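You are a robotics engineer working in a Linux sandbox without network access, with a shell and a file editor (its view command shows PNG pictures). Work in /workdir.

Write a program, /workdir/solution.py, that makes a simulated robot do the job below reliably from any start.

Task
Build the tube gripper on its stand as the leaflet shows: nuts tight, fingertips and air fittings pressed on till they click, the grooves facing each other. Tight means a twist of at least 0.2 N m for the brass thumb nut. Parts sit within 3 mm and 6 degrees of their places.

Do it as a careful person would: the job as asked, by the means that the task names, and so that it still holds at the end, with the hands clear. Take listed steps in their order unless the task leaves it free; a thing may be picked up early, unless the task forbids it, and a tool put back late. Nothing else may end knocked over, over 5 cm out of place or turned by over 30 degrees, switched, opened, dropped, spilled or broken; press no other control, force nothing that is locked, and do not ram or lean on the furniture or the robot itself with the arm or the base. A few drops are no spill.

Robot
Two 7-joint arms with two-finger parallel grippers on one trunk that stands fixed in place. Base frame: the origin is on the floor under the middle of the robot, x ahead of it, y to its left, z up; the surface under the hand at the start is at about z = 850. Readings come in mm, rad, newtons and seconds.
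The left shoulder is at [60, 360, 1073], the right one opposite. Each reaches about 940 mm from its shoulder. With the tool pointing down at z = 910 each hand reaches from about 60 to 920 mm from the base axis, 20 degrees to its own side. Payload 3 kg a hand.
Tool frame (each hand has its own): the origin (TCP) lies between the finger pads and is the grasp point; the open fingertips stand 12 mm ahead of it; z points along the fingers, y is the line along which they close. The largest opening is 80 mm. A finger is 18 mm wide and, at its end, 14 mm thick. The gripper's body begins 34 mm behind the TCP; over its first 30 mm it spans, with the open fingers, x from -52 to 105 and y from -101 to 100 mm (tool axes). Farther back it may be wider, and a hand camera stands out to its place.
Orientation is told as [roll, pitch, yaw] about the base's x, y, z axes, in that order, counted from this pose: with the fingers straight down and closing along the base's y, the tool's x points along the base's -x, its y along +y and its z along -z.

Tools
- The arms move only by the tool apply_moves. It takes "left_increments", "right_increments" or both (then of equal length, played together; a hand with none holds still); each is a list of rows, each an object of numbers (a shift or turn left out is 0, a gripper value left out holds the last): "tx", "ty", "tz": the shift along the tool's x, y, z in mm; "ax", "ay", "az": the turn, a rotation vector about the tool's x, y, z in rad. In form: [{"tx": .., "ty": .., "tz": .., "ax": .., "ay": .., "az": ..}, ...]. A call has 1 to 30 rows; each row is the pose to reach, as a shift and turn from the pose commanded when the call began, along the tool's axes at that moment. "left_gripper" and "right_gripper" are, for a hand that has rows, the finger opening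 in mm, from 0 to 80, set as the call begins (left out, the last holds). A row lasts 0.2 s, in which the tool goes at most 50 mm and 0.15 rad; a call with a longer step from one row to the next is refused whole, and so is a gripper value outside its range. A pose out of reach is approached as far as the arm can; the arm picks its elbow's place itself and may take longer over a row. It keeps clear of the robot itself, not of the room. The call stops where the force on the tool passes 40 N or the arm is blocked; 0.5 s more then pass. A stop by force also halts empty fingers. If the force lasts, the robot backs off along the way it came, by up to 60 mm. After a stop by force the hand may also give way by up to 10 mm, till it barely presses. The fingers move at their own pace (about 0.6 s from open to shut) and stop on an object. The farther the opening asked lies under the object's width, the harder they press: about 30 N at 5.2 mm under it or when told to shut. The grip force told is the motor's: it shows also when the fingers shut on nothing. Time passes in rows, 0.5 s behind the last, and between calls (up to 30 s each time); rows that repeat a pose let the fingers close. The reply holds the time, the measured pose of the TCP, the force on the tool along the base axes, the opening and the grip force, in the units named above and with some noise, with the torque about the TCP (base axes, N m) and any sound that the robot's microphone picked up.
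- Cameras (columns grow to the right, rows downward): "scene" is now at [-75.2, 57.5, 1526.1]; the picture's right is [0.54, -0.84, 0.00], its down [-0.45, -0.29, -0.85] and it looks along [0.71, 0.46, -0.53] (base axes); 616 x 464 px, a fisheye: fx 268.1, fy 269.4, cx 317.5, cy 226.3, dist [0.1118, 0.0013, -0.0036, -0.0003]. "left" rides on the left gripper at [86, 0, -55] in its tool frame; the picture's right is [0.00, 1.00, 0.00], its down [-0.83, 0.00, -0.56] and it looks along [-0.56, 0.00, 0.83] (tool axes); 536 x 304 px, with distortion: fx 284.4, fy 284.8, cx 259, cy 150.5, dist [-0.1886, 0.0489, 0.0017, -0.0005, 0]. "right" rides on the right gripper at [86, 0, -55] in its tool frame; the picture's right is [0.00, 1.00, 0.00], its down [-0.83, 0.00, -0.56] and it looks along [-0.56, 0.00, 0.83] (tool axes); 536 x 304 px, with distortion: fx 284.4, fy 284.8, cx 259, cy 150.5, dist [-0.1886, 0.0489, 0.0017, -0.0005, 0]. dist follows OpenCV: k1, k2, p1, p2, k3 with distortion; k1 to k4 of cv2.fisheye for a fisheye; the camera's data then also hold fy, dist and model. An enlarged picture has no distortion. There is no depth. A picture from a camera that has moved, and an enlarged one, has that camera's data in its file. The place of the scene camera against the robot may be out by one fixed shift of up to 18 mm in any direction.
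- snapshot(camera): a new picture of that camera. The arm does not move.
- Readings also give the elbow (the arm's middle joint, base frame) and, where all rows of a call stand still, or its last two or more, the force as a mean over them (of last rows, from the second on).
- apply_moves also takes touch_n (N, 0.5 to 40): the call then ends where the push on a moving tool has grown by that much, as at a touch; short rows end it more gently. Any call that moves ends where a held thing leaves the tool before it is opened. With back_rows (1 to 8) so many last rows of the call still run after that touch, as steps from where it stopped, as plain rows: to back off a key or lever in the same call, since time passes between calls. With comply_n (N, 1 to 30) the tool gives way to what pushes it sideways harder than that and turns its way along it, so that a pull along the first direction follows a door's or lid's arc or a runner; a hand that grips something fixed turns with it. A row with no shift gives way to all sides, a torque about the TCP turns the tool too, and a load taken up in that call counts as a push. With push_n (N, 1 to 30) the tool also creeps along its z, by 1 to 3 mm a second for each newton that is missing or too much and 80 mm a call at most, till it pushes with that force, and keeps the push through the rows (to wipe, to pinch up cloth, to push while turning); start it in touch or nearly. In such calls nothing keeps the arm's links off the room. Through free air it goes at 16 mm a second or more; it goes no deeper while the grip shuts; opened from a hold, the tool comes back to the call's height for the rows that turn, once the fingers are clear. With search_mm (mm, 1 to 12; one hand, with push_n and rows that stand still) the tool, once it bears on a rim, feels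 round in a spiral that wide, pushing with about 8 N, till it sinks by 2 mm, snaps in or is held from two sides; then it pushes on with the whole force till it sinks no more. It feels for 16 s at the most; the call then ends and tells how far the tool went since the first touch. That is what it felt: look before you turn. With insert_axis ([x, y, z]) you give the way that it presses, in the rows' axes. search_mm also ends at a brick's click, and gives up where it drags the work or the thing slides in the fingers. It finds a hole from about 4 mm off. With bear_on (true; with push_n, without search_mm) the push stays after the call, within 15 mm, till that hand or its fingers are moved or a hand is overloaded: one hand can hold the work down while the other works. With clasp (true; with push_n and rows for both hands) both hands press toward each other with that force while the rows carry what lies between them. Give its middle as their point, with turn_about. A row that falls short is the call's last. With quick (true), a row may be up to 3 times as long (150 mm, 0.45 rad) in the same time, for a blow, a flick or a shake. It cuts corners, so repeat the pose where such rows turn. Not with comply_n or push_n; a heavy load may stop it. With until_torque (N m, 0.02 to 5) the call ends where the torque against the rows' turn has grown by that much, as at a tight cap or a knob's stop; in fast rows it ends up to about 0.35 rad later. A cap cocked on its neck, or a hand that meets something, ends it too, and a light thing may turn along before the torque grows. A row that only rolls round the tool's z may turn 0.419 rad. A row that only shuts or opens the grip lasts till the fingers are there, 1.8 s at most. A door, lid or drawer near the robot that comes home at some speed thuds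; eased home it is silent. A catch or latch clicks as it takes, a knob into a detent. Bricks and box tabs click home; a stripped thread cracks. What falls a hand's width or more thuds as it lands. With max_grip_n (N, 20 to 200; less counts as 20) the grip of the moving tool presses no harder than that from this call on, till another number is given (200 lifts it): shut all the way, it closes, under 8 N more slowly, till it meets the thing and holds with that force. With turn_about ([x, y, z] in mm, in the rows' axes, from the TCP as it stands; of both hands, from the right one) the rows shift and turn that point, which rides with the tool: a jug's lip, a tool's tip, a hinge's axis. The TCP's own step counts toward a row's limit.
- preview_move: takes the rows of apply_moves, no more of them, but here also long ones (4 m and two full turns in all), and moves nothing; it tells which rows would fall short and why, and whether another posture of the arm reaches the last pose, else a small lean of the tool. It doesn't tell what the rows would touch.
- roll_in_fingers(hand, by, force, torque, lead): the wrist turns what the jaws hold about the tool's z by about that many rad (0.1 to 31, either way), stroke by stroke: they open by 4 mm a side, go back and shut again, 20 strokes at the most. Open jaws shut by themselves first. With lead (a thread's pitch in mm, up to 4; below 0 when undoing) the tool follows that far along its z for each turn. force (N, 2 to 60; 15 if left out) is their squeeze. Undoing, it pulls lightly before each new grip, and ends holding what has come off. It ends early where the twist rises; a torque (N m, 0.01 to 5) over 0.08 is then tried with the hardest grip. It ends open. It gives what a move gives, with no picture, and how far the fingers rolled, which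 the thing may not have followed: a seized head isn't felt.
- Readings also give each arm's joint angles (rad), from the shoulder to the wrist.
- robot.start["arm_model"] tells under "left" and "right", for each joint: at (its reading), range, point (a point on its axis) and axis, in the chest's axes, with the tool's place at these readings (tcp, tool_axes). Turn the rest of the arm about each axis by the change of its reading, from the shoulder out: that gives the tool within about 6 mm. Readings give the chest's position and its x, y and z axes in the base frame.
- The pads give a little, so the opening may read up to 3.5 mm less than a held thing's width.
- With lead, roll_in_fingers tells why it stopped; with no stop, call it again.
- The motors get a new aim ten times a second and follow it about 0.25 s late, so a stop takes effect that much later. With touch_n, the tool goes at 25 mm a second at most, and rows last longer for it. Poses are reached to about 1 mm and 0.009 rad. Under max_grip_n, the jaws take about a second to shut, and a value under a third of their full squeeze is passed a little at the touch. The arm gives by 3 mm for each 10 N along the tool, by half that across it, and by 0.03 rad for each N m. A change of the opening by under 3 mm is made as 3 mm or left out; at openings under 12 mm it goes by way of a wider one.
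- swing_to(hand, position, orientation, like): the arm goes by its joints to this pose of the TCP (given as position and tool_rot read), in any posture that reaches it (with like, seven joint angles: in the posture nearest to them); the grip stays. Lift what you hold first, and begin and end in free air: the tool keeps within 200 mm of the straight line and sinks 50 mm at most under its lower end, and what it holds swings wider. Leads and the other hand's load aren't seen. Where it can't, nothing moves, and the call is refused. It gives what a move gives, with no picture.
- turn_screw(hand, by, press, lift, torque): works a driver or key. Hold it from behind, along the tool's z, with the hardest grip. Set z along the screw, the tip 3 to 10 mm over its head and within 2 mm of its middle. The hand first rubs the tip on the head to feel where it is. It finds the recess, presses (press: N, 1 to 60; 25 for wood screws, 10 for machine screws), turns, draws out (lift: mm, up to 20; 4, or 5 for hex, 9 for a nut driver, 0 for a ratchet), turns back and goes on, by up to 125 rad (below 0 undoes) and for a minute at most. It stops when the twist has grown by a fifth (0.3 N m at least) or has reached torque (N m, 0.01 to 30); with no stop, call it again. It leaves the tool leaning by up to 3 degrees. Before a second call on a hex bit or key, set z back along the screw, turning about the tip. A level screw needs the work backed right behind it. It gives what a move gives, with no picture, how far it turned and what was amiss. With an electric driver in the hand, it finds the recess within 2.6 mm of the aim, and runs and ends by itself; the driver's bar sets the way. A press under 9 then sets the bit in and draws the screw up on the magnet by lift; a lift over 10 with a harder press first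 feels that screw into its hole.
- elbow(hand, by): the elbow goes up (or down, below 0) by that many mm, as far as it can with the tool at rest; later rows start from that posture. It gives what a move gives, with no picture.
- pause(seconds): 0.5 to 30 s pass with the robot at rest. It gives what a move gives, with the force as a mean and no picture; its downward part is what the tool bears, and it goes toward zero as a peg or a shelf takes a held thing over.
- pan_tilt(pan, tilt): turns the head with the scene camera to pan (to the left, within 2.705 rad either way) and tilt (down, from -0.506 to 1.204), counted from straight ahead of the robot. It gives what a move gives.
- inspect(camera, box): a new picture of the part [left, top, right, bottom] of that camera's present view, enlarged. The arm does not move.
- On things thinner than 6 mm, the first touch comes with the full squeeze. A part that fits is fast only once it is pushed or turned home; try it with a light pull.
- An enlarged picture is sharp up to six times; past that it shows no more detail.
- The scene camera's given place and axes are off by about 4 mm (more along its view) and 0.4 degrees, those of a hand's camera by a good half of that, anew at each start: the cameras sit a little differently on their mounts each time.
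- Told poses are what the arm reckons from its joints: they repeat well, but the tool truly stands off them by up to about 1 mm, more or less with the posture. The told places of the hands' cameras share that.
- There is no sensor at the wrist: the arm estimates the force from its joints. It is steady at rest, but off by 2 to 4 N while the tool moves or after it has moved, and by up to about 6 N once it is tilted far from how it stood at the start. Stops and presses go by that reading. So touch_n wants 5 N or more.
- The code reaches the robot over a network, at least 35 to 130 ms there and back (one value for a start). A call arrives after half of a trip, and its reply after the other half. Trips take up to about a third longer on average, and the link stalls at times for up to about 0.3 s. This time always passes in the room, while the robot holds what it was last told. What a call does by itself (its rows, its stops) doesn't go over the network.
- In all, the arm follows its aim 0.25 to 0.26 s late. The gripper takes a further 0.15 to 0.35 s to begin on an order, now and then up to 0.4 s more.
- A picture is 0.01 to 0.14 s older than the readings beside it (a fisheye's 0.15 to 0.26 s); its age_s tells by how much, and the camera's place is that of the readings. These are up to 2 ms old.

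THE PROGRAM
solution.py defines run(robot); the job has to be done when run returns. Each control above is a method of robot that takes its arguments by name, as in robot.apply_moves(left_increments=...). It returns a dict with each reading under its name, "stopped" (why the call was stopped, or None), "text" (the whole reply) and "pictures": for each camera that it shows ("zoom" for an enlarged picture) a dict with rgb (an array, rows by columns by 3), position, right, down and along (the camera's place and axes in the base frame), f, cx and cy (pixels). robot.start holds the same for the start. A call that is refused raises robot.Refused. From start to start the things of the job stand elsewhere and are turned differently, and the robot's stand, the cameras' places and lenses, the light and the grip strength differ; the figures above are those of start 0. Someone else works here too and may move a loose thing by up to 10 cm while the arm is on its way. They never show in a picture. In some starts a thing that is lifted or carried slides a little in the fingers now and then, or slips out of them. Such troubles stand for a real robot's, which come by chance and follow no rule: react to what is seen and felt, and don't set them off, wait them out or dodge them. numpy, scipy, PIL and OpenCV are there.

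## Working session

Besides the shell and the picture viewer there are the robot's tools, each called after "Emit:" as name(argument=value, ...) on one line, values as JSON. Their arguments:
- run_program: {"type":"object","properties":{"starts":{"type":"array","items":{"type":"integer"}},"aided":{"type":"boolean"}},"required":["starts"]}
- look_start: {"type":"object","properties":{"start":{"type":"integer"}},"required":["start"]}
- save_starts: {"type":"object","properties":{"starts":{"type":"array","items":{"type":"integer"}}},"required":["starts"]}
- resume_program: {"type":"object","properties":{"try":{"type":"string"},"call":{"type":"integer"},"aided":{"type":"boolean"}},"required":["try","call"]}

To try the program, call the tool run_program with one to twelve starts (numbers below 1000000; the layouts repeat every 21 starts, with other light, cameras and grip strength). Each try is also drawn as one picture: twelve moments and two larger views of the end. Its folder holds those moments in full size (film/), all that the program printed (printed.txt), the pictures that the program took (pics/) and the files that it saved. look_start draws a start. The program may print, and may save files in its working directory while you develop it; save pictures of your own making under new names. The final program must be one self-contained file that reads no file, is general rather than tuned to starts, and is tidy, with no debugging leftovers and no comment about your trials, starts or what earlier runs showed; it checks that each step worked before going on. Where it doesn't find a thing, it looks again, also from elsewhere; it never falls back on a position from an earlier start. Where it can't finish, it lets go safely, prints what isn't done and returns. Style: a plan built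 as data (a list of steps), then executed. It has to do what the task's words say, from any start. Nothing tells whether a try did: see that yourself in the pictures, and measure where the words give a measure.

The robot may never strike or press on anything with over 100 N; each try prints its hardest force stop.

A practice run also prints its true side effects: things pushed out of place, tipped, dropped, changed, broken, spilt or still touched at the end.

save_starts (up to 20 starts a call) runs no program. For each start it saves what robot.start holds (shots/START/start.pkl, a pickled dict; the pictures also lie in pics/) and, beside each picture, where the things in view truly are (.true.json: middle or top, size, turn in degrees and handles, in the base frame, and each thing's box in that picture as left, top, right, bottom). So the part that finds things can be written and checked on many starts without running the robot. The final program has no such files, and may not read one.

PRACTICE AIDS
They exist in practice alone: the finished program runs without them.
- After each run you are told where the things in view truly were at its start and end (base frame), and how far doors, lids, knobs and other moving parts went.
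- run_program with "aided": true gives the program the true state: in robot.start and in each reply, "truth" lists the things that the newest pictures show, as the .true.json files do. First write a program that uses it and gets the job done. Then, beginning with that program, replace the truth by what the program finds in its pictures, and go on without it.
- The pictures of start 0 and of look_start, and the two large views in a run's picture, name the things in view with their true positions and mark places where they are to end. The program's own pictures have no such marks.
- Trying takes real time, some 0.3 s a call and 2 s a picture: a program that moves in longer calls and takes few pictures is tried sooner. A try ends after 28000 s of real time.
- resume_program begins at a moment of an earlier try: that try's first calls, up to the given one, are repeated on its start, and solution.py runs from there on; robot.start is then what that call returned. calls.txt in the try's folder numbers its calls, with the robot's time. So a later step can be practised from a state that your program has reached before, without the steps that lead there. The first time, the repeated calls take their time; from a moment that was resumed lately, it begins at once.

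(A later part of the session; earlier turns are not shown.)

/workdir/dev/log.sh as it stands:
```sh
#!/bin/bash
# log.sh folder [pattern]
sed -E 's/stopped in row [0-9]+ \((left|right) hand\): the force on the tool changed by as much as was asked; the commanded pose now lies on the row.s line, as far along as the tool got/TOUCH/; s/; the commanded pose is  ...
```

View /tmp/m.png

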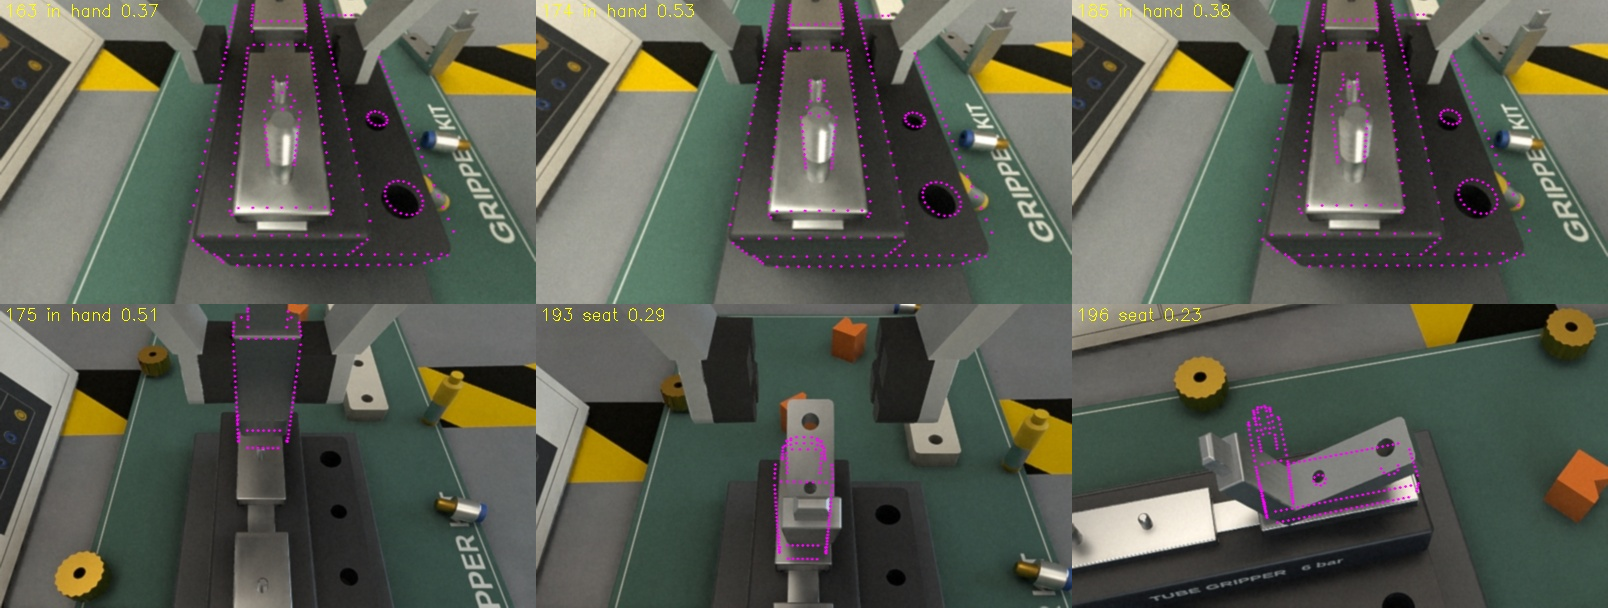

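```bash
cd /workdir; W=200 dev/log.sh 026_start2 | sed -n '/= right finger/,/= left finger/p' | sed 's/stopped in row \([0-9]*\).*asked;[^[]*/T\1 /'
```

```text
 140 176s ===== right finger
 140 176s likely finger [(0.88, [607.0, 345.0]), (0.69, [592.0, 280.0]), (0.34, [798.0, -375.0]), (0.3, [561.0, -117.0])]
 150 192s examine left finger 0.73 score 114 at [605.9 344.1 885.6] up [-0. 0. 1.] low 858.5
 150 192s move left final width 18 tcp in part [5. 0. 32.] pick [0. 59.] put [-0. -93.] to [686. 128. 921.] up [0. -0. 1.] cpu 25 mem 170
 154 202s pregrasp finger 0.69 score 50 at [605.5 343.4 886. ] up [-0.01 0. 1. ] low 858.9 d [-0.4 -0.69 -0. ] [-0.3 0.1 0.1] deg
 159 209s descent None [0.31 0.14 0.05] gap 17.6 18
 163 217s work 0.73 score 304 at [674.2 142.5 899.6] up [0. -0. 1.] low 858.6 d [-0.06 3.07 0.37] [-0. 0. -0.2] deg
 165 218s in hand finger 0.68 score 41 at [684.4 103.8 978.2] up [0.05 0. 1. ] low 949.9 d [-0.23 0.05 -0.17] [-2.8 0.2 0.2] deg
 165 218s room 20.81
 169 223s lower TOUCH [0.06 -0.05 22.15] [0.5, 0.3, -0.5]
 170 229s search [-0.74 3.25 11.95] | stopped in row 3 (left hand): it sank and bears again, or is held from two sides
 173 231s work 0.82 score 325 at [674.4 142.9 900.1] up [0. 0. 1.] low 859.2 d [0.16 0.48 0.51] [0. -0. 0.2] deg
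 175 233s in hand finger 0.51 score 16 at [684.9 103.2 979. ] up [0.01 0. 1. ] low 951.8 d [0.11 -0.02 0.05] [-0.6 -0.4 0. ] deg UNSURE
 175 233s room 20.81
 179 238s lower TOUCH [0.85 -0.49 15.23] [-0.7, -0.5, 0.5]
 180 244s search [0.95 6.41 2.83] | stopped in row 3 (left hand): it sank and bears again, or is held from two sides
 183 247s work 0.79 score 297 at [674.4 142.9 900.5] up [0. -0. 1.] low 859.6 d [0.08 -0.09 0.46] [-0. 0. -0.] deg
 185 249s in hand finger 0.53 score 19 at [684.9 104.1 979.5] up [0.01 -0. 1. ] low 952.1 d [0.32 -0.14 0.3 ] [-0.9 0.4 -0.1] deg UNSURE
 185 249s room 20.8
 189 255s lower TOUCH [-0.06 0.46 7.64] [-0.4, -0.6, 0.7]
 190 262s search [-2.76 4.06 1.74] | stopped in row 3 (left hand): it sank and bears again, or is held from two sides
 193 264s work 0.77 score 214 at [674.5 142.4 900.3] up [0. 0. 1.] low 859.4 d [0.02 -0.5 -0.19] [-0. -0. -0.1] deg
 193 264s seat finger 0.29 score -19 at [685.1 103.1 948.5] up [-0.03 0.01 1. ] low 920.7 d [-0. 0.05 -0.51] [1.5 -0.6 -0. ] deg UNSURE
 193 264s ASTRAY (array([685.03, 100.09, 947.87]),)
 196 270s work 0.65 score 204 at [675.5 142.8 900.1] up [0. -0. 1.] low 859.2 d [1.06 0.49 -0.18] [0. 0. 0.] deg
 196 270s seat finger 0.23 score -55 at [686.2 103.6 950.7] up [0.01 -0.03 1. ] low 923.3 d [-0.02 0.03 1.91] [-0.4 1.5 -0.5] deg UNSURE
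 198 275s work 0.69 score 332 at [672.9 142.5 899.9] up [0. -0. 1.] low 859.0 d [-2.64 -0.32 -0.2 ] [0. -0. -0.1] deg
 198 275s seat finger 0.18 score -58 at [683.5 103.3 946.5] up [-0.02 -0.02 1. ] low 918.8 d [-0.05 0.1 -2.14] [1.1 1. -1.3] deg UNSURE
 207 288s examine left finger 0.83 score 151 at [683.2 113.1 958.7] up [0.45 -0. 0.89] low 922.3
 207 288s move left final width 18 tcp in part [5. 0. 32.] pick [-27. -93.] put [-0. -93.] to [686. 131. 922.] up [0. 0. 1.] cpu 30 mem 170
 210 294s pregrasp finger 0.81 score 73 at [683.1 111.1 958. ] up [0.45 0. 0.89] low 921.7 d [-0.09 -1.99 0.01] [0.4 -0.2 0.2] deg
 213 300s descent None [0.07 -0.27 0.2 ] gap 17.6 18
 216 302s work 0.73 score 319 at [674. 142. 899.3] up [0. -0. 1.] low 858.3 d [1.11 -0.5 -0.67] [-0. 0. -0.1] deg
 218 304s in hand finger 0.78 score 54 at [685.6 103.1 978.7] up [0.01 -0. 1. ] low 951.5 d [-0.51 -0.02 0.34] [-0.3 -0.2 0.2] deg
 218 304s room 19.95
 222 311s lower None [-0.77 -0.03 0.05] [-2.8, -0.4, 5.4]
 225 314s work 0.82 score 239 at [674.7 142.8 900.6] up [0. 0. 1.] low 859.7 d [0.73 0.78 1.37] [0. -0. 0.5] deg
 225 314s seat finger 0.79 score 63 at [685.8 103.6 949.3] up [0. -0. 1.] low 922.2 d [0.19 -0. -0.07] [-0.1 0.2 -1. ] deg
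 225 314s ===== left finger
 598 891s ===== right fingertip
 598 891s likely fingertip [(0.95, [683.0, -13.0]), (0.85, [641.0, -103.0]), (0.85, [641.0, -103.0])]
 612 914s examine right fingertip 0.93 score 75 at [683.4 -13.1 870.4] up [-0. 0. 1.] low 859.4
 612 914s move left final width 20.0 tcp in part [-0. 0. 15.] pick [0. 35.] put [-0. -93.] to [687. 129. 964.] up [0. 0. 1.] cpu 47 mem 187
 617 927s swung right [-0.2 -0.58 -0.07 2.3 -0.04 1.42 -0.25]
 621 937s pregrasp fingertip 0.81 score 63 at [682.3 -13.1 870.1] up [0. 0. 1.] low 859.0 d [-1.12 -0.01 -0.01] [0.1 -0.4 -0.2] deg
 626 944s descent None [0.02 0.44 -0.04] gap 19.6 20.0
 629 950s work 0.77 score 450 at [675. 142. 917.8] up [-0. -0. 1.] low 859.5 d [-0.79 -0.42 0.55] [0. 0. -0.2] deg
 631 952s in hand fingertip 0.75 score 51 at [686.3 127.9 995.6] up [0. -0. 1.] low 984.5 d [0.12 -0.96 -0.9 ] [-0.3 0.1 0.5] deg
 631 952s room 34.61
 635 958s lower TOUCH [0.61 -0.66 5.42] [-1.2, 1.0, 0.3]
 638 961s work 0.82 score 292 at [675. 141.8 917.3] up [0. -0. 1.] low 859.0 d [0.01 -0.24 -0.42] [-0. -0. -0.1] deg
 638 961s seat fingertip 0.82 score 64 at [687. 127.9 980.3] up [-0.01 0.01 1. ] low 969.1 d [0.3 -0.14 5.51] [0.7 -0.4 -0.4] deg
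 643 969s touch left TOUCH [0.33 -0.24 0.68] slant 0.0 heading -15.0 2.0
 644 971s push [0.3 0.1 0. ] [-0.8, 0.9, 5.6] None
 645 972s push [0.5 0.1 0. ] [-1.6, 1.4, 9.1] None
 646 973s push [0.2 0.1 -0.5] [-0.9, 1.9, 11.5] None
 647 974s push [0.4 0.2 -1.2] [-1.6, 2.3, 13.7] None
 648 976s SOUND heard: snap 'snap'
 648 976s push [0.4 0.2 -5.1] [-2.5, 1.6, 10.9] snap
 649 977s ===== left fingertip
```

```bash
cd /workdir && ls && wc -l src/*.py && cat src/00_head.py src/15_consts.py src/32_models.py
```

```text
build.py
dev
pics
runs
shots
solution.py
src
start0
   18 src/00_head.py
   74 src/10_geometry.py
   10 src/15_consts.py
   69 src/20_view.py
   35 src/25_stereo.py
  107 src/30_shape.py
  104 src/32_models.py
  133 src/40_fit.py
   61 src/50_chain.py
  117 src/55_arm.py
  124 src/60_terrain.py
  121 src/62_kinds.py
  149 src/64_planner.py
  254 src/70_scout.py
  389 src/80_job.py
 1765 total
"""Builds the tube gripper on its stand.

The hand cameras map the bench by stereo and find each part by fitting a model of its edges. A planner picks the arm and
the grasp, and puts a part down on the way where it has to be turned or passed on. Lengths are in mm, angles in rad.
"""
from contextlib import suppress
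from dataclasses import dataclass, replace
from functools import cached_property, reduce
from itertools import islice, product

import cv2
import numpy as np
from numpy.lib.stride_tricks import sliding_window_view
from numpy.linalg import inv, norm
from scipy import ndimage
from scipy.linalg import block_diag
from scipy.spatial import ConvexHull, cKDTree
from scipy.spatial.transform import Rotation
COLOURS = {  # lowest and highest hue (degrees), saturation and value
    "orange": ((5, 0.5, 0.15), (31, 1, 1)),
    "yellow": ((31, 0.45, 0.1), (85, 1, 1)),
    "green": ((120, 0.13, 0.15), (190, 0.7, 0.8)),
    "blue": ((200, 0.34, 0.1), (240, 1, 1)),
    "metal": ((0, 0, 0.2), (360, 0.3, 1)),
    "dark": ((0, 0, 0), (360, 0.4, 0.55)),
}
TABLE, BOARD = 851.0, 859.0  # heights of the bench and of the kit's board, as the arms reckon them
CAMERA = from_axes((0, 1, 0), (-0.8268, 0, -0.5625), (-0.5625, 0, 0.8268), (85.7, 0, -55.2))  # in the tool's frame
def board_shape():
    shape = Shape(10)
    shape.block((-125, 125), (-310, 310), (-8, 0))
    shape.step = 3
    shape.block((-79, -48.5), (-282, -122), (0, 12), corner=2)
    for y, radius in ((-135, 4.3), (-179, 4.3), (-223, 6.3), (-267, 6.3)):
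        shape.ring(-64, y, 12, radius)
    return shape


def stand_shape():
    shape = Shape(4)
    shape.block((-95, 95), (-57.5, 57.5), (0, 16.5), fillet=2.5, corner=2.5)
    shape.step = 1.5
    for x, radius in ((-42, 4), (42, 6)):
        shape.rod(x, 12.5, (16.5, 28.3), radius)
        shape.ring(x, 12.5, 30, radius - 1.5)
    return shape


def body_shape():
    shape = Shape(4)
    shape.block((-72, 72), (-38, 38), (0, 19), corner=4, bottom=True)
    shape.block((-72, 72), (-5, 37.5), (19, 39.3), fillet=1.2, corner=1.2)
    for side in (-1, 1):
        shape.step = 3
        shape.block((8.2 * side, 68.1 * side), (5.05, 26.95), (41, 46.8))
        shape.step = 1.8
        shape.rod(58 * side, 16, (46.8, 66), 3)
        shape.ring(58 * side, 16, 67, 1.95)
        shape.rod(32 * side, 16, (46.8, 52.8), 2)
        shape.ring(18 * side, -26, 19, 4.1)
        shape.ring(54 * side, -26, 19, 6.15)
    shape.paints.append(("dark", np.array(list(product((-66, -36, 0, 36, 66), (-30, -18), (19,))))))
    return shape


def finger_shape():
    shape = Shape(2)
    shape.block((0, 56), (-9.05, 9.05), (0, 9), corner=2, bottom=True)
    shape.block((0, 10), (-8.9, 8.9), (9, 42.2), fillet=0.6, corner=0.6)
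    shape.block((2.5, 7.5), (-5, 5), (42.2, 52.8))
    shape.block((3.7, 6.3), (-3.8, 3.8), (52.8, 54))
    for (x, radius), z in product(((21, 2.2), (47, 3.2)), (0, 9)):
        shape.ring(x, 0, z, radius)
    return shape


def tip_shape():
    shape = Shape(1.5)
    outline = [(9.6, -10), (-9.6, -10), (-9.6, -6), (-3.8, 0), (-9.6, 6), (-9.6, 10), (9.6, 10)]
    shape.rim(outline, 0)
    shape.rim(outline, 22)
    shape.rim([(0.2, -5.2), (5.6, -5.2), (5.6, 5.2), (0.2, 5.2)], 0)
    for corner in outline:
        shape.line((*corner, 0), (*corner, 22))
    for side in (-1, 1):
        shape.solid([(x, side * y, z) for x, y in ((9.6, -1), (9.6, 10), (-9.6, 10), (-9.6, 6), (-2.8, -1)) for z in (0, 22)])
    shape.paints.append(("orange", np.array([(4, 10, 11), (4, -10, 11), (9.6, 0, 11), (-9.6, 8, 11), (-9.6, -8, 11), (4, 0, 22), (-3, 7, 0), (-3, -7, 0)])))
    return shape


def nut_shape():
    shape = Shape(1.5)
    shape.rod(0, 0, (4, 16), 12.6, rims=(0, 1))
    shape.rod(0, 0, (0, 4), 7, rims=(0,))
    shape.ring(0, 0, 16, 3.2)
    shape.ring(0, 0, 0, 3.2)
    shape.paints.append(("yellow", np.vstack([radius * circle(8) + (0, 0, z) for radius, z in ((9.5, 4), (12.6, 10), (9.5, 16))])))
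    return shape


def fitting_shape():
    shape = Shape(1.2)
    shape.rod(0, 0, (1.2, 10), 4, colour="yellow")
    shape.ring(0, 0, 0, 3.1)
    shape.solid(np.vstack([3 * circle(6) + (0, 0, z) for z in (0, 1.2)]))
    shape.rod(0, 0, (10, 23.6), 7, rims=(0, 1))
    shape.rod(0, 0, (24, 28), 6.2, rims=(1,), colour="blue")
    shape.paints.append(("blue", 5 * circle(8) + (0, 0, 28)))
    return shape


def sensor_shape():
    shape = Shape(1.5)
    shape.rod(0, 0, (1.2, 22), 6)
    shape.ring(0, 0, 3.2, 6)
    shape.solid(np.vstack([4.8 * circle(12) + (0, 0, z) for z in (0, 1.2)]))
    shape.rod(0, 0, (22, 37), 6.85, rims=(0,), colour="yellow")
    shape.rod(0, 0, (38, 43), 4, rims=(1,), colour="yellow")
    return shape


def pads_shape(gap):
    """The hand's own pads and fingers, in the tool's frame."""
    shape = Shape(1)
    for side in (-1, 1):
        face, inner, seam, back = (side * (gap / 2 + depth) for depth in (0.5, 3, 9.0, 14))
        shape.solid(list(product((-9, 9), (face, back), (-6, 9.1))))
        shape.solid([(x, side * (gap / 2 + y), z) for x in (-10.5, 10.5) for y, z in ((10, -7), (15, -7), (25, -23), (25, -34), (12, -34))])
        shape.line((9, seam, -6), (9, seam, 9.1), 1.5)
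        for x, z in ((9, 9.1), (9, -6), (-9, -6)):
            shape.line((x, inner, z), (x, seam, z))
    return shape
```

```bash
cd /workdir && cat src/80_job.py
```

```text
# ---------------------------------------------------------------- handling the parts

TOUCH, HARDEST = 7.0, 33.0  # N
TWIST = 0.22  # N m
STROKE = 1.8  # rad by which the hand turns a nut between two grips


@dataclass(eq=False)
class Step:
    name: str
    kind: Kind
    place: np.ndarray  # in the stand's frame
    fix: str = ""  # "screw" or "press", if the part has to be made fast
    early_from: np.ndarray = None  # if given, the part that lies there is only brought into the open for now

    @property
    def early(self):
        return self.early_from is not None



class Job(Workplace):
    def early_steps(self):
        """Steps for the parts that seem to lie behind the stand, where the growing gripper may wall them in."""
        steps = []
        for step in {step.kind.name: step for step in PLAN[1:]}.values():
            for merit, spot in self.likely_spots(step.kind):
                behind, aside, _ = spot - self.work[:3, 3]
                if merit > 0.4 and abs(aside) < 190 and 20 < behind < 220 and all(norm(spot - other.early_from) > 15 for other in steps):
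                    steps.append(replace(step, name=f"{step.kind.name} out from behind the stand", early_from=spot))
        return steps

    def do(self, step):
        """Get a part to where the step wants it and make it fast, starting over whenever something turns out otherwise."""
        shape, hint = step.kind.shape, step.early_from
        for arm in self.arms:
            arm.clicked, arm.misses = False, []
        for _ in range(16):
            try:
                if self.work_lost:
                    self.find_work()
                pose = self.advance(step, hint)
                hint = put(pose, shape.middle)
                if self.arrived(step, pose):
                    return self.remap(hint) if step.early else self.finish(step)
            except Astray as astray:
                say('ASTRAY', astray.args)  # dev
                hint = self.terrain.under(astray.args[0], shape.radius / 2)
            except Blocked:
                say('BLOCKED'); checkpoint(self, 'blocked')  # dev
                if any(arm.holding for arm in self.arms):
                    raise
        raise Stuck(f"could not fit the {step.kind.name}")

    def advance(self, step, hint):
        """Find a part for the step and bring it one move nearer to its place; gives its pose then."""
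        kind, place = step.kind, self.work @ step.place
        if hint is not None and norm((hint - put(place, kind.shape.middle))[:2]) < 15 and self.check_seat(step):
            return self.work @ step.place
        front = put(self.board, (-205, 0, 0)) * (1, 0, 1)
        for pose in self.sightings(kind, hint):
            if self.arrived(step, pose):
                return pose
            move = choose_move(self.arms, self.terrain, kind, pose, place, islice(self.terrain.free_spots(front, kind.shape.radius), 3), step.early)
            if move is not None:
                show_move(kind, move)  # dev
                return self.carry_out(step, move)
            say('NO MOVE'); checkpoint(self, 'nomove', step, pose)  # dev
            if np.isfinite(seat_costs(self.arms, self.terrain, kind, place).min()):
                for way in self.terrain.ways_out(put(pose, kind.shape.corners), 20 + kind.shape.radius / 2, front)[:4]:
                    with suppress(Blocked):
                        return self.slide(kind, pose, way)
            self.remap(put(pose, kind.shape.middle))

    def arrived(self, step, pose):
        """Whether a part at this pose is in the step's place or, for an early step, where the finished gripper leaves it easy to take."""
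        if not step.early:
            return self.seated(step, pose)
        self.map_ground(FINISHED)
        cost = (take_costs(self.arms, self.terrain, step.kind, pose) + step.kind.grasps[2]).min()
        self.map_ground()
        say('future cost', cost)  # dev
        return cost < 3

    def finish(self, step):
        """Make the seated part fast, and count it as a piece of the work."""
        if step.fix == "screw":
            self.tighten(step)
        if step.fix == "press":
            self.press(step)
        self.built = self.built.joined(step.kind.shape, step.place)
        self.map_ground()

    def carry_out(self, step, move):
        """Make the move, or put the part back if it cannot be made; gives the part's pose then."""
        self.take(step.kind, move)
        with suppress(Blocked):
            if not move.final:
                return self.put_down(step.kind, move, move.target)
            if self.install(step, move):
                return self.work @ step.place
        say('PUT BACK')  # dev
        move.arm.misses.append(move.target @ move.grasp)
        return self.put_down(step.kind, move, move.source)

    def seated(self, step, pose):
        """Whether a part at this pose is in the step's place, made fast or not."""
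        kind, off = step.kind, inv(self.work @ step.place) @ pose
        shift = put(off, kind.shape.middle) - kind.shape.middle
        turn = np.arccos(min(off[2, 2], 1)) if kind.round else norm(turn_of(off))
        return norm(shift - np.clip(shift[2], 0, kind.proud) * Z_AXIS) < 2.5 and turn < 0.1

    def take(self, kind, move):
        """Look at the part once more from just above it, and grip it."""
        arm, shape, pose = move.arm, kind.shape, move.source
        tool, middle = pose @ move.grasp, put(pose, shape.middle)
        over = unit(Z_AXIS - tool[2, 1] * tool[:3, 1]) * max(put(pose, shape.corners)[:, 2].max() - tool[2, 3] + 20, 20)
        self.travel(arm, moved(tool, over), jaws=move.width + SPARE)
        views = [self.look(arm, middle, shape.radius + 8)]
        guesses = nudged(shape, pose, 3 * np.eye(3)[:2])
        fit = best_fit(shape, guesses, views, slack=(2, 2, 0.05, 0.01, 0.01, 0.1), reaches=FINE)
        show('pregrasp', kind, fit, views, pose)  # dev
        arm.misses.append(tool)
        if not fit.sure:
            raise Astray(middle)
        tool = fit.pose @ move.grasp
        arm.settle(moved(tool, over))
        arm.follow([tool], 5, touch_n=TOUCH)
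        miss = (inv(tool) @ arm.pose)[:3, 3]
        if norm(miss) < 2.5:
            arm.jaws(0)
        say('descent', arm.reading['stopped'], miss, 'gap', arm.gap, move.width)  # dev
        move.grasp = move.grasp @ frame(miss * (1, 0, 1))
        if not arm.holding or abs(arm.gap - move.width) > 4:
            self.let_go(kind, move)
            raise Astray(middle)
        arm.misses.pop()

    def check_grasp(self, kind, move):
        """Correct the grasp to how the camera shows the part in the hand now."""
        check_hold(move.arm)
        tool, shape = move.arm.pose, kind.shape
        pose = tool @ inv(move.grasp)
        views = [self.look(move.arm, put(pose, shape.middle), shape.radius + 5)]
        _, y, z = tool[:3, :3].T
        guesses = nudged(shape, pose, [2 * z, 4 * z], [0.15 * y])
        fit = best_fit(shape, guesses, views, slack=(0.6, 1, 0.8, 0.02, 0.08, 0.02), axes=tool[:3, :3], reaches=FINE[1:])
        show('in hand', kind, fit, views, pose)  # dev
        if fit.sure:
            move.grasp = inv(fit.pose) @ tool

    def put_down(self, kind, move, pose):
        """Set the part down at that pose and let go; gives its pose then."""
        self.travel(move.arm, moved(pose @ move.grasp, 15 * Z_AXIS), put(inv(move.grasp), kind.shape.points))
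        self.check_grasp(kind, move)
        move.arm.follow([pose @ move.grasp], 3, touch_n=TOUCH)
        return self.let_go(kind, move)

    def let_go(self, kind, move):
        """Open the hand and lift it clear; gives the part's pose."""
        arm = move.arm
        pose = arm.pose @ inv(move.grasp)
        arm.jaws(move.width + SPARE)
        arm.lift(max(put(pose, kind.shape.corners)[:, 2].max() - arm.pose[2, 3], 0) + 25)
        return pose

    def hover(self, kind, pose, spot, way, gap):
        """Bring the fingertips, gap apart, over a spot at the part, from which they can go on along the way; gives the arm and its pose there."""
        choice = choose_touch(self.arms, self.terrain, spot, pose[:3, 2], way)
        if choice is None:
            raise Blocked(f"could not get at the {kind.name}")
        arm, tool = choice
        self.travel(arm, moved(tool, ((kind.top(pose) - spot)[2] + 12) * Z_AXIS), jaws=gap)
        return arm, tool

    def touch(self, kind, pose, way, gap):
        """Put the fingertips, gap apart, on top of the part, so that they can follow it along the way; gives the arm."""
        arm, tool = self.hover(kind, pose, kind.top(pose), way, gap)
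        arm.settle(moved(tool, 6 * Z_AXIS))
        felt = arm.follow([moved(tool, -(kind.proud + 7) * Z_AXIS)], 2, touch_n=TOUCH)
        say('touch', arm.side, felt, (arm.pose - tool)[:3, 3], 'slant', np.degrees(np.arccos(min(1, -tool[2, 2]))), 'heading', np.degrees(heading(-tool[:3, 0])), arm.push)  # dev
        if not felt or arm.pose[2, 3] > tool[2, 3] + 4:
            arm.misses.append(tool)
            arm.lift(30)
            raise Astray(put(pose, kind.shape.middle))
        return arm

    def slide(self, kind, pose, way):
        """Slide a part that no hand can take along the way, a small one under the fingertips and a large one before them; gives its pose then."""
        if kind.shape.radius < 25:
            arm = self.touch(kind, pose, way, 7)
            arm.follow([moved(arm.pose, way)], 3, push_n=TOUCH)
        else:
            arm, tool = self.hover(kind, pose, kind.behind(pose, way), way, 0)
            arm.follow([tool, moved(tool, way), moved(tool, 0.9 * way)], 4, touch_n=2 * TOUCH)
        say('dragged', way, arm.reading['stopped'])  # dev
        arm.lift(kind.shape.radius / 2 + 20)
        return moved(pose, 0.7 * way)

    def sight_work(self, view):
        """Correct the pose of the work from this view; tells whether it is about where it was."""
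        guesses = nudged(self.built, on_board(self.work), 2 * np.eye(3)[:2])
        fit = best_fit(self.built, guesses, [view], slack=(2, 2, 0.6, 0.001, 0.001, 0.02), reaches=FINE[:-1])
        show('work', replace(STAND, shape=self.built), fit, [view], self.work)  # dev
        if fit.sure:
            self.work = fit.pose
            self.map_ground()
        return fit.sure

    def install(self, step, move):
        """Set the held part in its place and let go; tells whether it went in, and still holds it if not."""
        kind, arm = step.kind, move.arm
        place = inv(self.work) @ move.target
        for _ in range(3):
            home = self.line_up(kind, move, place)
            if home is None:
                return False
            checkpoint(self, 'over', step, move, None, home)  # dev
            if self.lower(kind, arm, home):
                self.let_go(kind, move)
                if step.fix == "press": self.shows_seated(step, arm)  # dev
                if step.fix == "press" or self.shows_seated(step, arm):
                    return True
                raise Astray(put(move.target, kind.shape.middle))
        return False

    def line_up(self, kind, move, place):
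        """Sight the work past the held part and bring the part over its place; gives the hand's pose with the part home, if it can take it."""
        arm, shape, held = move.arm, kind.shape, inv(move.grasp)
        load, target = put(held, shape.points), self.work @ place
        aside = 0.8 * shape.radius * np.sign(put(held, shape.middle)[1] + 1e-3) * Y_AXIS
        beside = moved(target @ move.grasp @ frame(aside), (kind.entry + 10) * Z_AXIS)
        beside[2, 3] -= min(self.terrain.headroom(beside[None], move.width, ROOMY, load)[0], 0)
        self.travel(arm, beside, load)
        view = arm.look(put(target, kind.entry * Z_AXIS), max(45, shape.radius))
        view.blinds += shape.solids_at(arm.pose @ held)
        if not self.sight_work(view):
            self.work_lost = True
            return None
        arm.follow([moved(self.work @ place @ move.grasp, (arm.pose - target @ move.grasp)[2, 3] * Z_AXIS)], 15)
        self.check_grasp(kind, move)
        home = self.work @ place @ move.grasp
        say('room', self.terrain.headroom(moved(home, 2.5 * circle(8)), move.width, 0).max())  # dev
        if self.terrain.headroom(moved(home, 2.5 * circle(8)), move.width, 0).max() < -kind.proud - 3:
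            return None
        arm.settle(moved(home, (kind.entry + 3) * Z_AXIS))
        return home

    def lower(self, kind, arm, home):
        """Lower the hand towards home, feeling round if the part rests on a rim; tells whether it went in."""
        def is_in():
            check_hold(arm)
            return arm.pose[2, 3] - home[2, 3] < kind.proud + 2.5

        arm.follow([moved(home, -2 * Z_AXIS)], 2, touch_n=TOUCH)
        say('lower', arm.reading['stopped'], (arm.pose - home)[:3, 3], arm.reading[arm.side + '_wrist_force'])  # dev
        if not is_in():
            arm.rows([np.eye(4)] * 3, push_n=11, search_mm=4, insert_axis=(-arm.pose[2, :3]).tolist())
            say('search', (arm.pose - home)[:3, 3], arm.reading['text'].split(']')[-1].replace('\n', ' | ')[:250])  # dev
        return is_in()

    def shows_seated(self, step, arm):
        """Whether the arm's camera shows a part in the step's place."""
        kind, shape = step.kind, step.kind.shape
        seat = moved(step.place, kind.proud * Z_AXIS)
        view = arm.look(put(self.work @ seat, shape.middle), max(45, shape.radius + 10))
        pads, view.blinds = view.blinds, view.blinds + shape.solids_at(self.work @ seat)
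        self.sight_work(view)
        view.blinds, seat = pads + self.built.solids_at(self.work), self.work @ seat
        guesses = nudged(shape, seat, [2 * Z_AXIS, 4 * Z_AXIS])
        fit = best_fit(shape, guesses, [view], slack=(0.3, 0.3, 2, 0.03, 0.03, 0.03), reaches=FINE[1:])
        show('seat', step.kind, fit, [view], self.work @ step.place)  # dev
        return fit.sure and self.seated(step, fit.pose)

    def check_seat(self, step):
        """Whether a look from either of two sides shows a part in the step's place."""
        shape = step.kind.shape
        arm, other_side = self.approach(put(self.work @ step.place, shape.middle), shape.radius, 175 + 1.3 * shape.radius, WIDE)
        if arm is None:
            return False
        if self.shows_seated(step, arm):
            return True
        self.travel(arm, other_side)
        return self.shows_seated(step, arm)

    def press(self, step):
        """Push the part home under the shut fingertips, harder and harder, till it clicks."""
        kind = step.kind
        for _ in range(3):
            if any(arm.clicked for arm in self.arms):
                return
            arm = self.touch(kind, moved(self.work @ step.place, kind.proud * Z_AXIS), -kind.proud * Z_AXIS, 0)
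            arm.misses.append(arm.pose)
            top = arm.pose  # dev
            for _ in range(14):
                if arm.clicked or arm.push > HARDEST or arm.rows([frame(-2 * arm.pose[2, :3])] * 3):
                    break
                say('push', (arm.pose - top)[:3, 3], arm.reading[arm.side + '_wrist_force'], arm.reading.get('heard'))  # dev
            arm.lift(45)
        if not any(arm.clicked for arm in self.arms) and not self.check_seat(step):
            raise Astray(put(self.work @ step.place, kind.shape.middle))

    def tighten(self, step):
        """Turn the nut down, in strokes that keep the hand clear of the finger, till it sinks no more and stands the twist."""
        shape, place = step.kind.shape, self.work @ step.place
        starts = place @ frame(20 * Z_AXIS) @ round_the_clock(2) @ spin(Y_AXIS, np.pi) @ spin(Z_AXIS, -STROKE / 2)
        sweep = spin(Z_AXIS, np.linspace(0, STROKE, 7))
        arm, start = min(product(self.arms, starts), key=lambda option: strain(option[0], option[1] @ sweep, self.terrain).max()
                         + 5 * (self.terrain.headroom(option[1] @ sweep, 25, TIGHT).min() < 0) + norm(option[0].pose - option[1]) / 200)
        self.travel(arm, moved(start, 25 * Z_AXIS), jaws=34)
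        arm.follow([start], 4, touch_n=TOUCH)
        pose = moved(place, step.kind.proud * Z_AXIS)
        for count in range(12):
            arm.settle(start)
            views = [arm.look(put(pose, shape.middle), 22)]
            guesses = nudged(shape, pose, [1.5 * Z_AXIS] + [4 * Z_AXIS] * (count == 0))
            fit = best_fit(shape, guesses, views, slack=(0.02, 1, 2, 0.01, 0.01, 0.01), axes=start[:3, :3], reaches=FINE[1:])
            show('nut', step.kind, fit, views, pose)  # dev
            if not fit.sure:
                break
            sunk, pose = pose[2, 3] - fit.pose[2, 3], fit.pose
            down = count > 0 and sunk < 0.45 and pose[2, 3] - place[2, 3] < 2.5
            if down and any(self.stroke(arm, pace=0.1, until_torque=TWIST) for _ in range(4)):
                return arm.lift(30)
            for _ in range(4):
                self.stroke(arm)
        arm.misses.append(start)
        arm.lift(30)
        raise Astray(put(place, shape.middle))

    def stroke(self, arm, **options):
        """Grip the nut, turn it, let go and turn back; tells whether the turn was stopped."""
        start = arm.pose
        arm.jaws(0)
        stopped = arm.roll(STROKE, **options)
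        if options: say('proof', stopped, turn_of(inv(start) @ arm.pose)[2])  # dev
        arm.jaws(34)
        arm.roll(turn_of(inv(arm.pose) @ start)[2])
        return stopped

    def clear_off(self):
        """Set down whatever a hand still holds, and bring both hands home."""
        for arm in self.arms:
            with suppress(Stuck, self.robot.Refused):
                if arm.holding:
                    arm.follow([moved(arm.pose, (TABLE - arm.pose[2, 3]) * Z_AXIS)], 5, touch_n=TOUCH)
                    arm.jaws(arm.gap + SPARE)
                self.park(arm)


def on_body(x, y, z, turn=0):
    """A place told in the body's frame, in the frame of the stand."""
    return frame((x, y - 3.5, z + 16.5), turn * Z_AXIS)


PLAN = [
    Step("body on the stand", BODY, on_body(0, 0, 0)),
    Step("right finger", FINGER_KIND, on_body(11, 16, 46.8)),
    Step("left finger", FINGER_KIND, on_body(-11, 16, 46.8, np.pi)),
    Step("right thumb nut", NUT, on_body(58, 16, 56), "screw"),
    Step("left thumb nut", NUT, on_body(-58, 16, 56), "screw"),
    Step("right fingertip", TIP, on_body(13.1, 16, 89), "press"),
    Step("left fingertip", TIP, on_body(-13.1, 16, 89, np.pi), "press"),
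    Step("right air fitting", FITTING, on_body(18, -26, 9), "press"),
    Step("left air fitting", FITTING, on_body(-18, -26, 9), "press"),
    Step("right jaw sensor", SENSOR, on_body(54, -26, 4)),
    Step("left jaw sensor", SENSOR, on_body(-54, -26, 4)),
]
FINISHED = reduce(lambda shape, step: shape.joined(step.kind.shape, step.place), PLAN, STAND.shape)


def run(robot):
    robot = Counted(robot)  # dev
    job, left = Job(robot), list(PLAN)
    try:
        job.prepare()
        left = job.early_steps() + left
        while left:
            checkpoint(job, 'step', len(PLAN) - len(left))  # dev
            say('=====', left[0].name)  # dev
            if len(PLAN) - len(left) in SKIP: left.pop(0); continue  # dev
            if len(left) <= 6: dev_do(job, left.pop(0)); continue  # dev
            job.do(left[0])
            left.pop(0)
    except (Stuck, robot.Refused) as trouble:
        print("Stopped:", trouble)
        checkpoint(job, 'stuck'); keep('stuck', job)  # dev
    job.clear_off()
    print("Not done: " + ", ".join(step.name for step in left) if left else "The gripper is built.")
```

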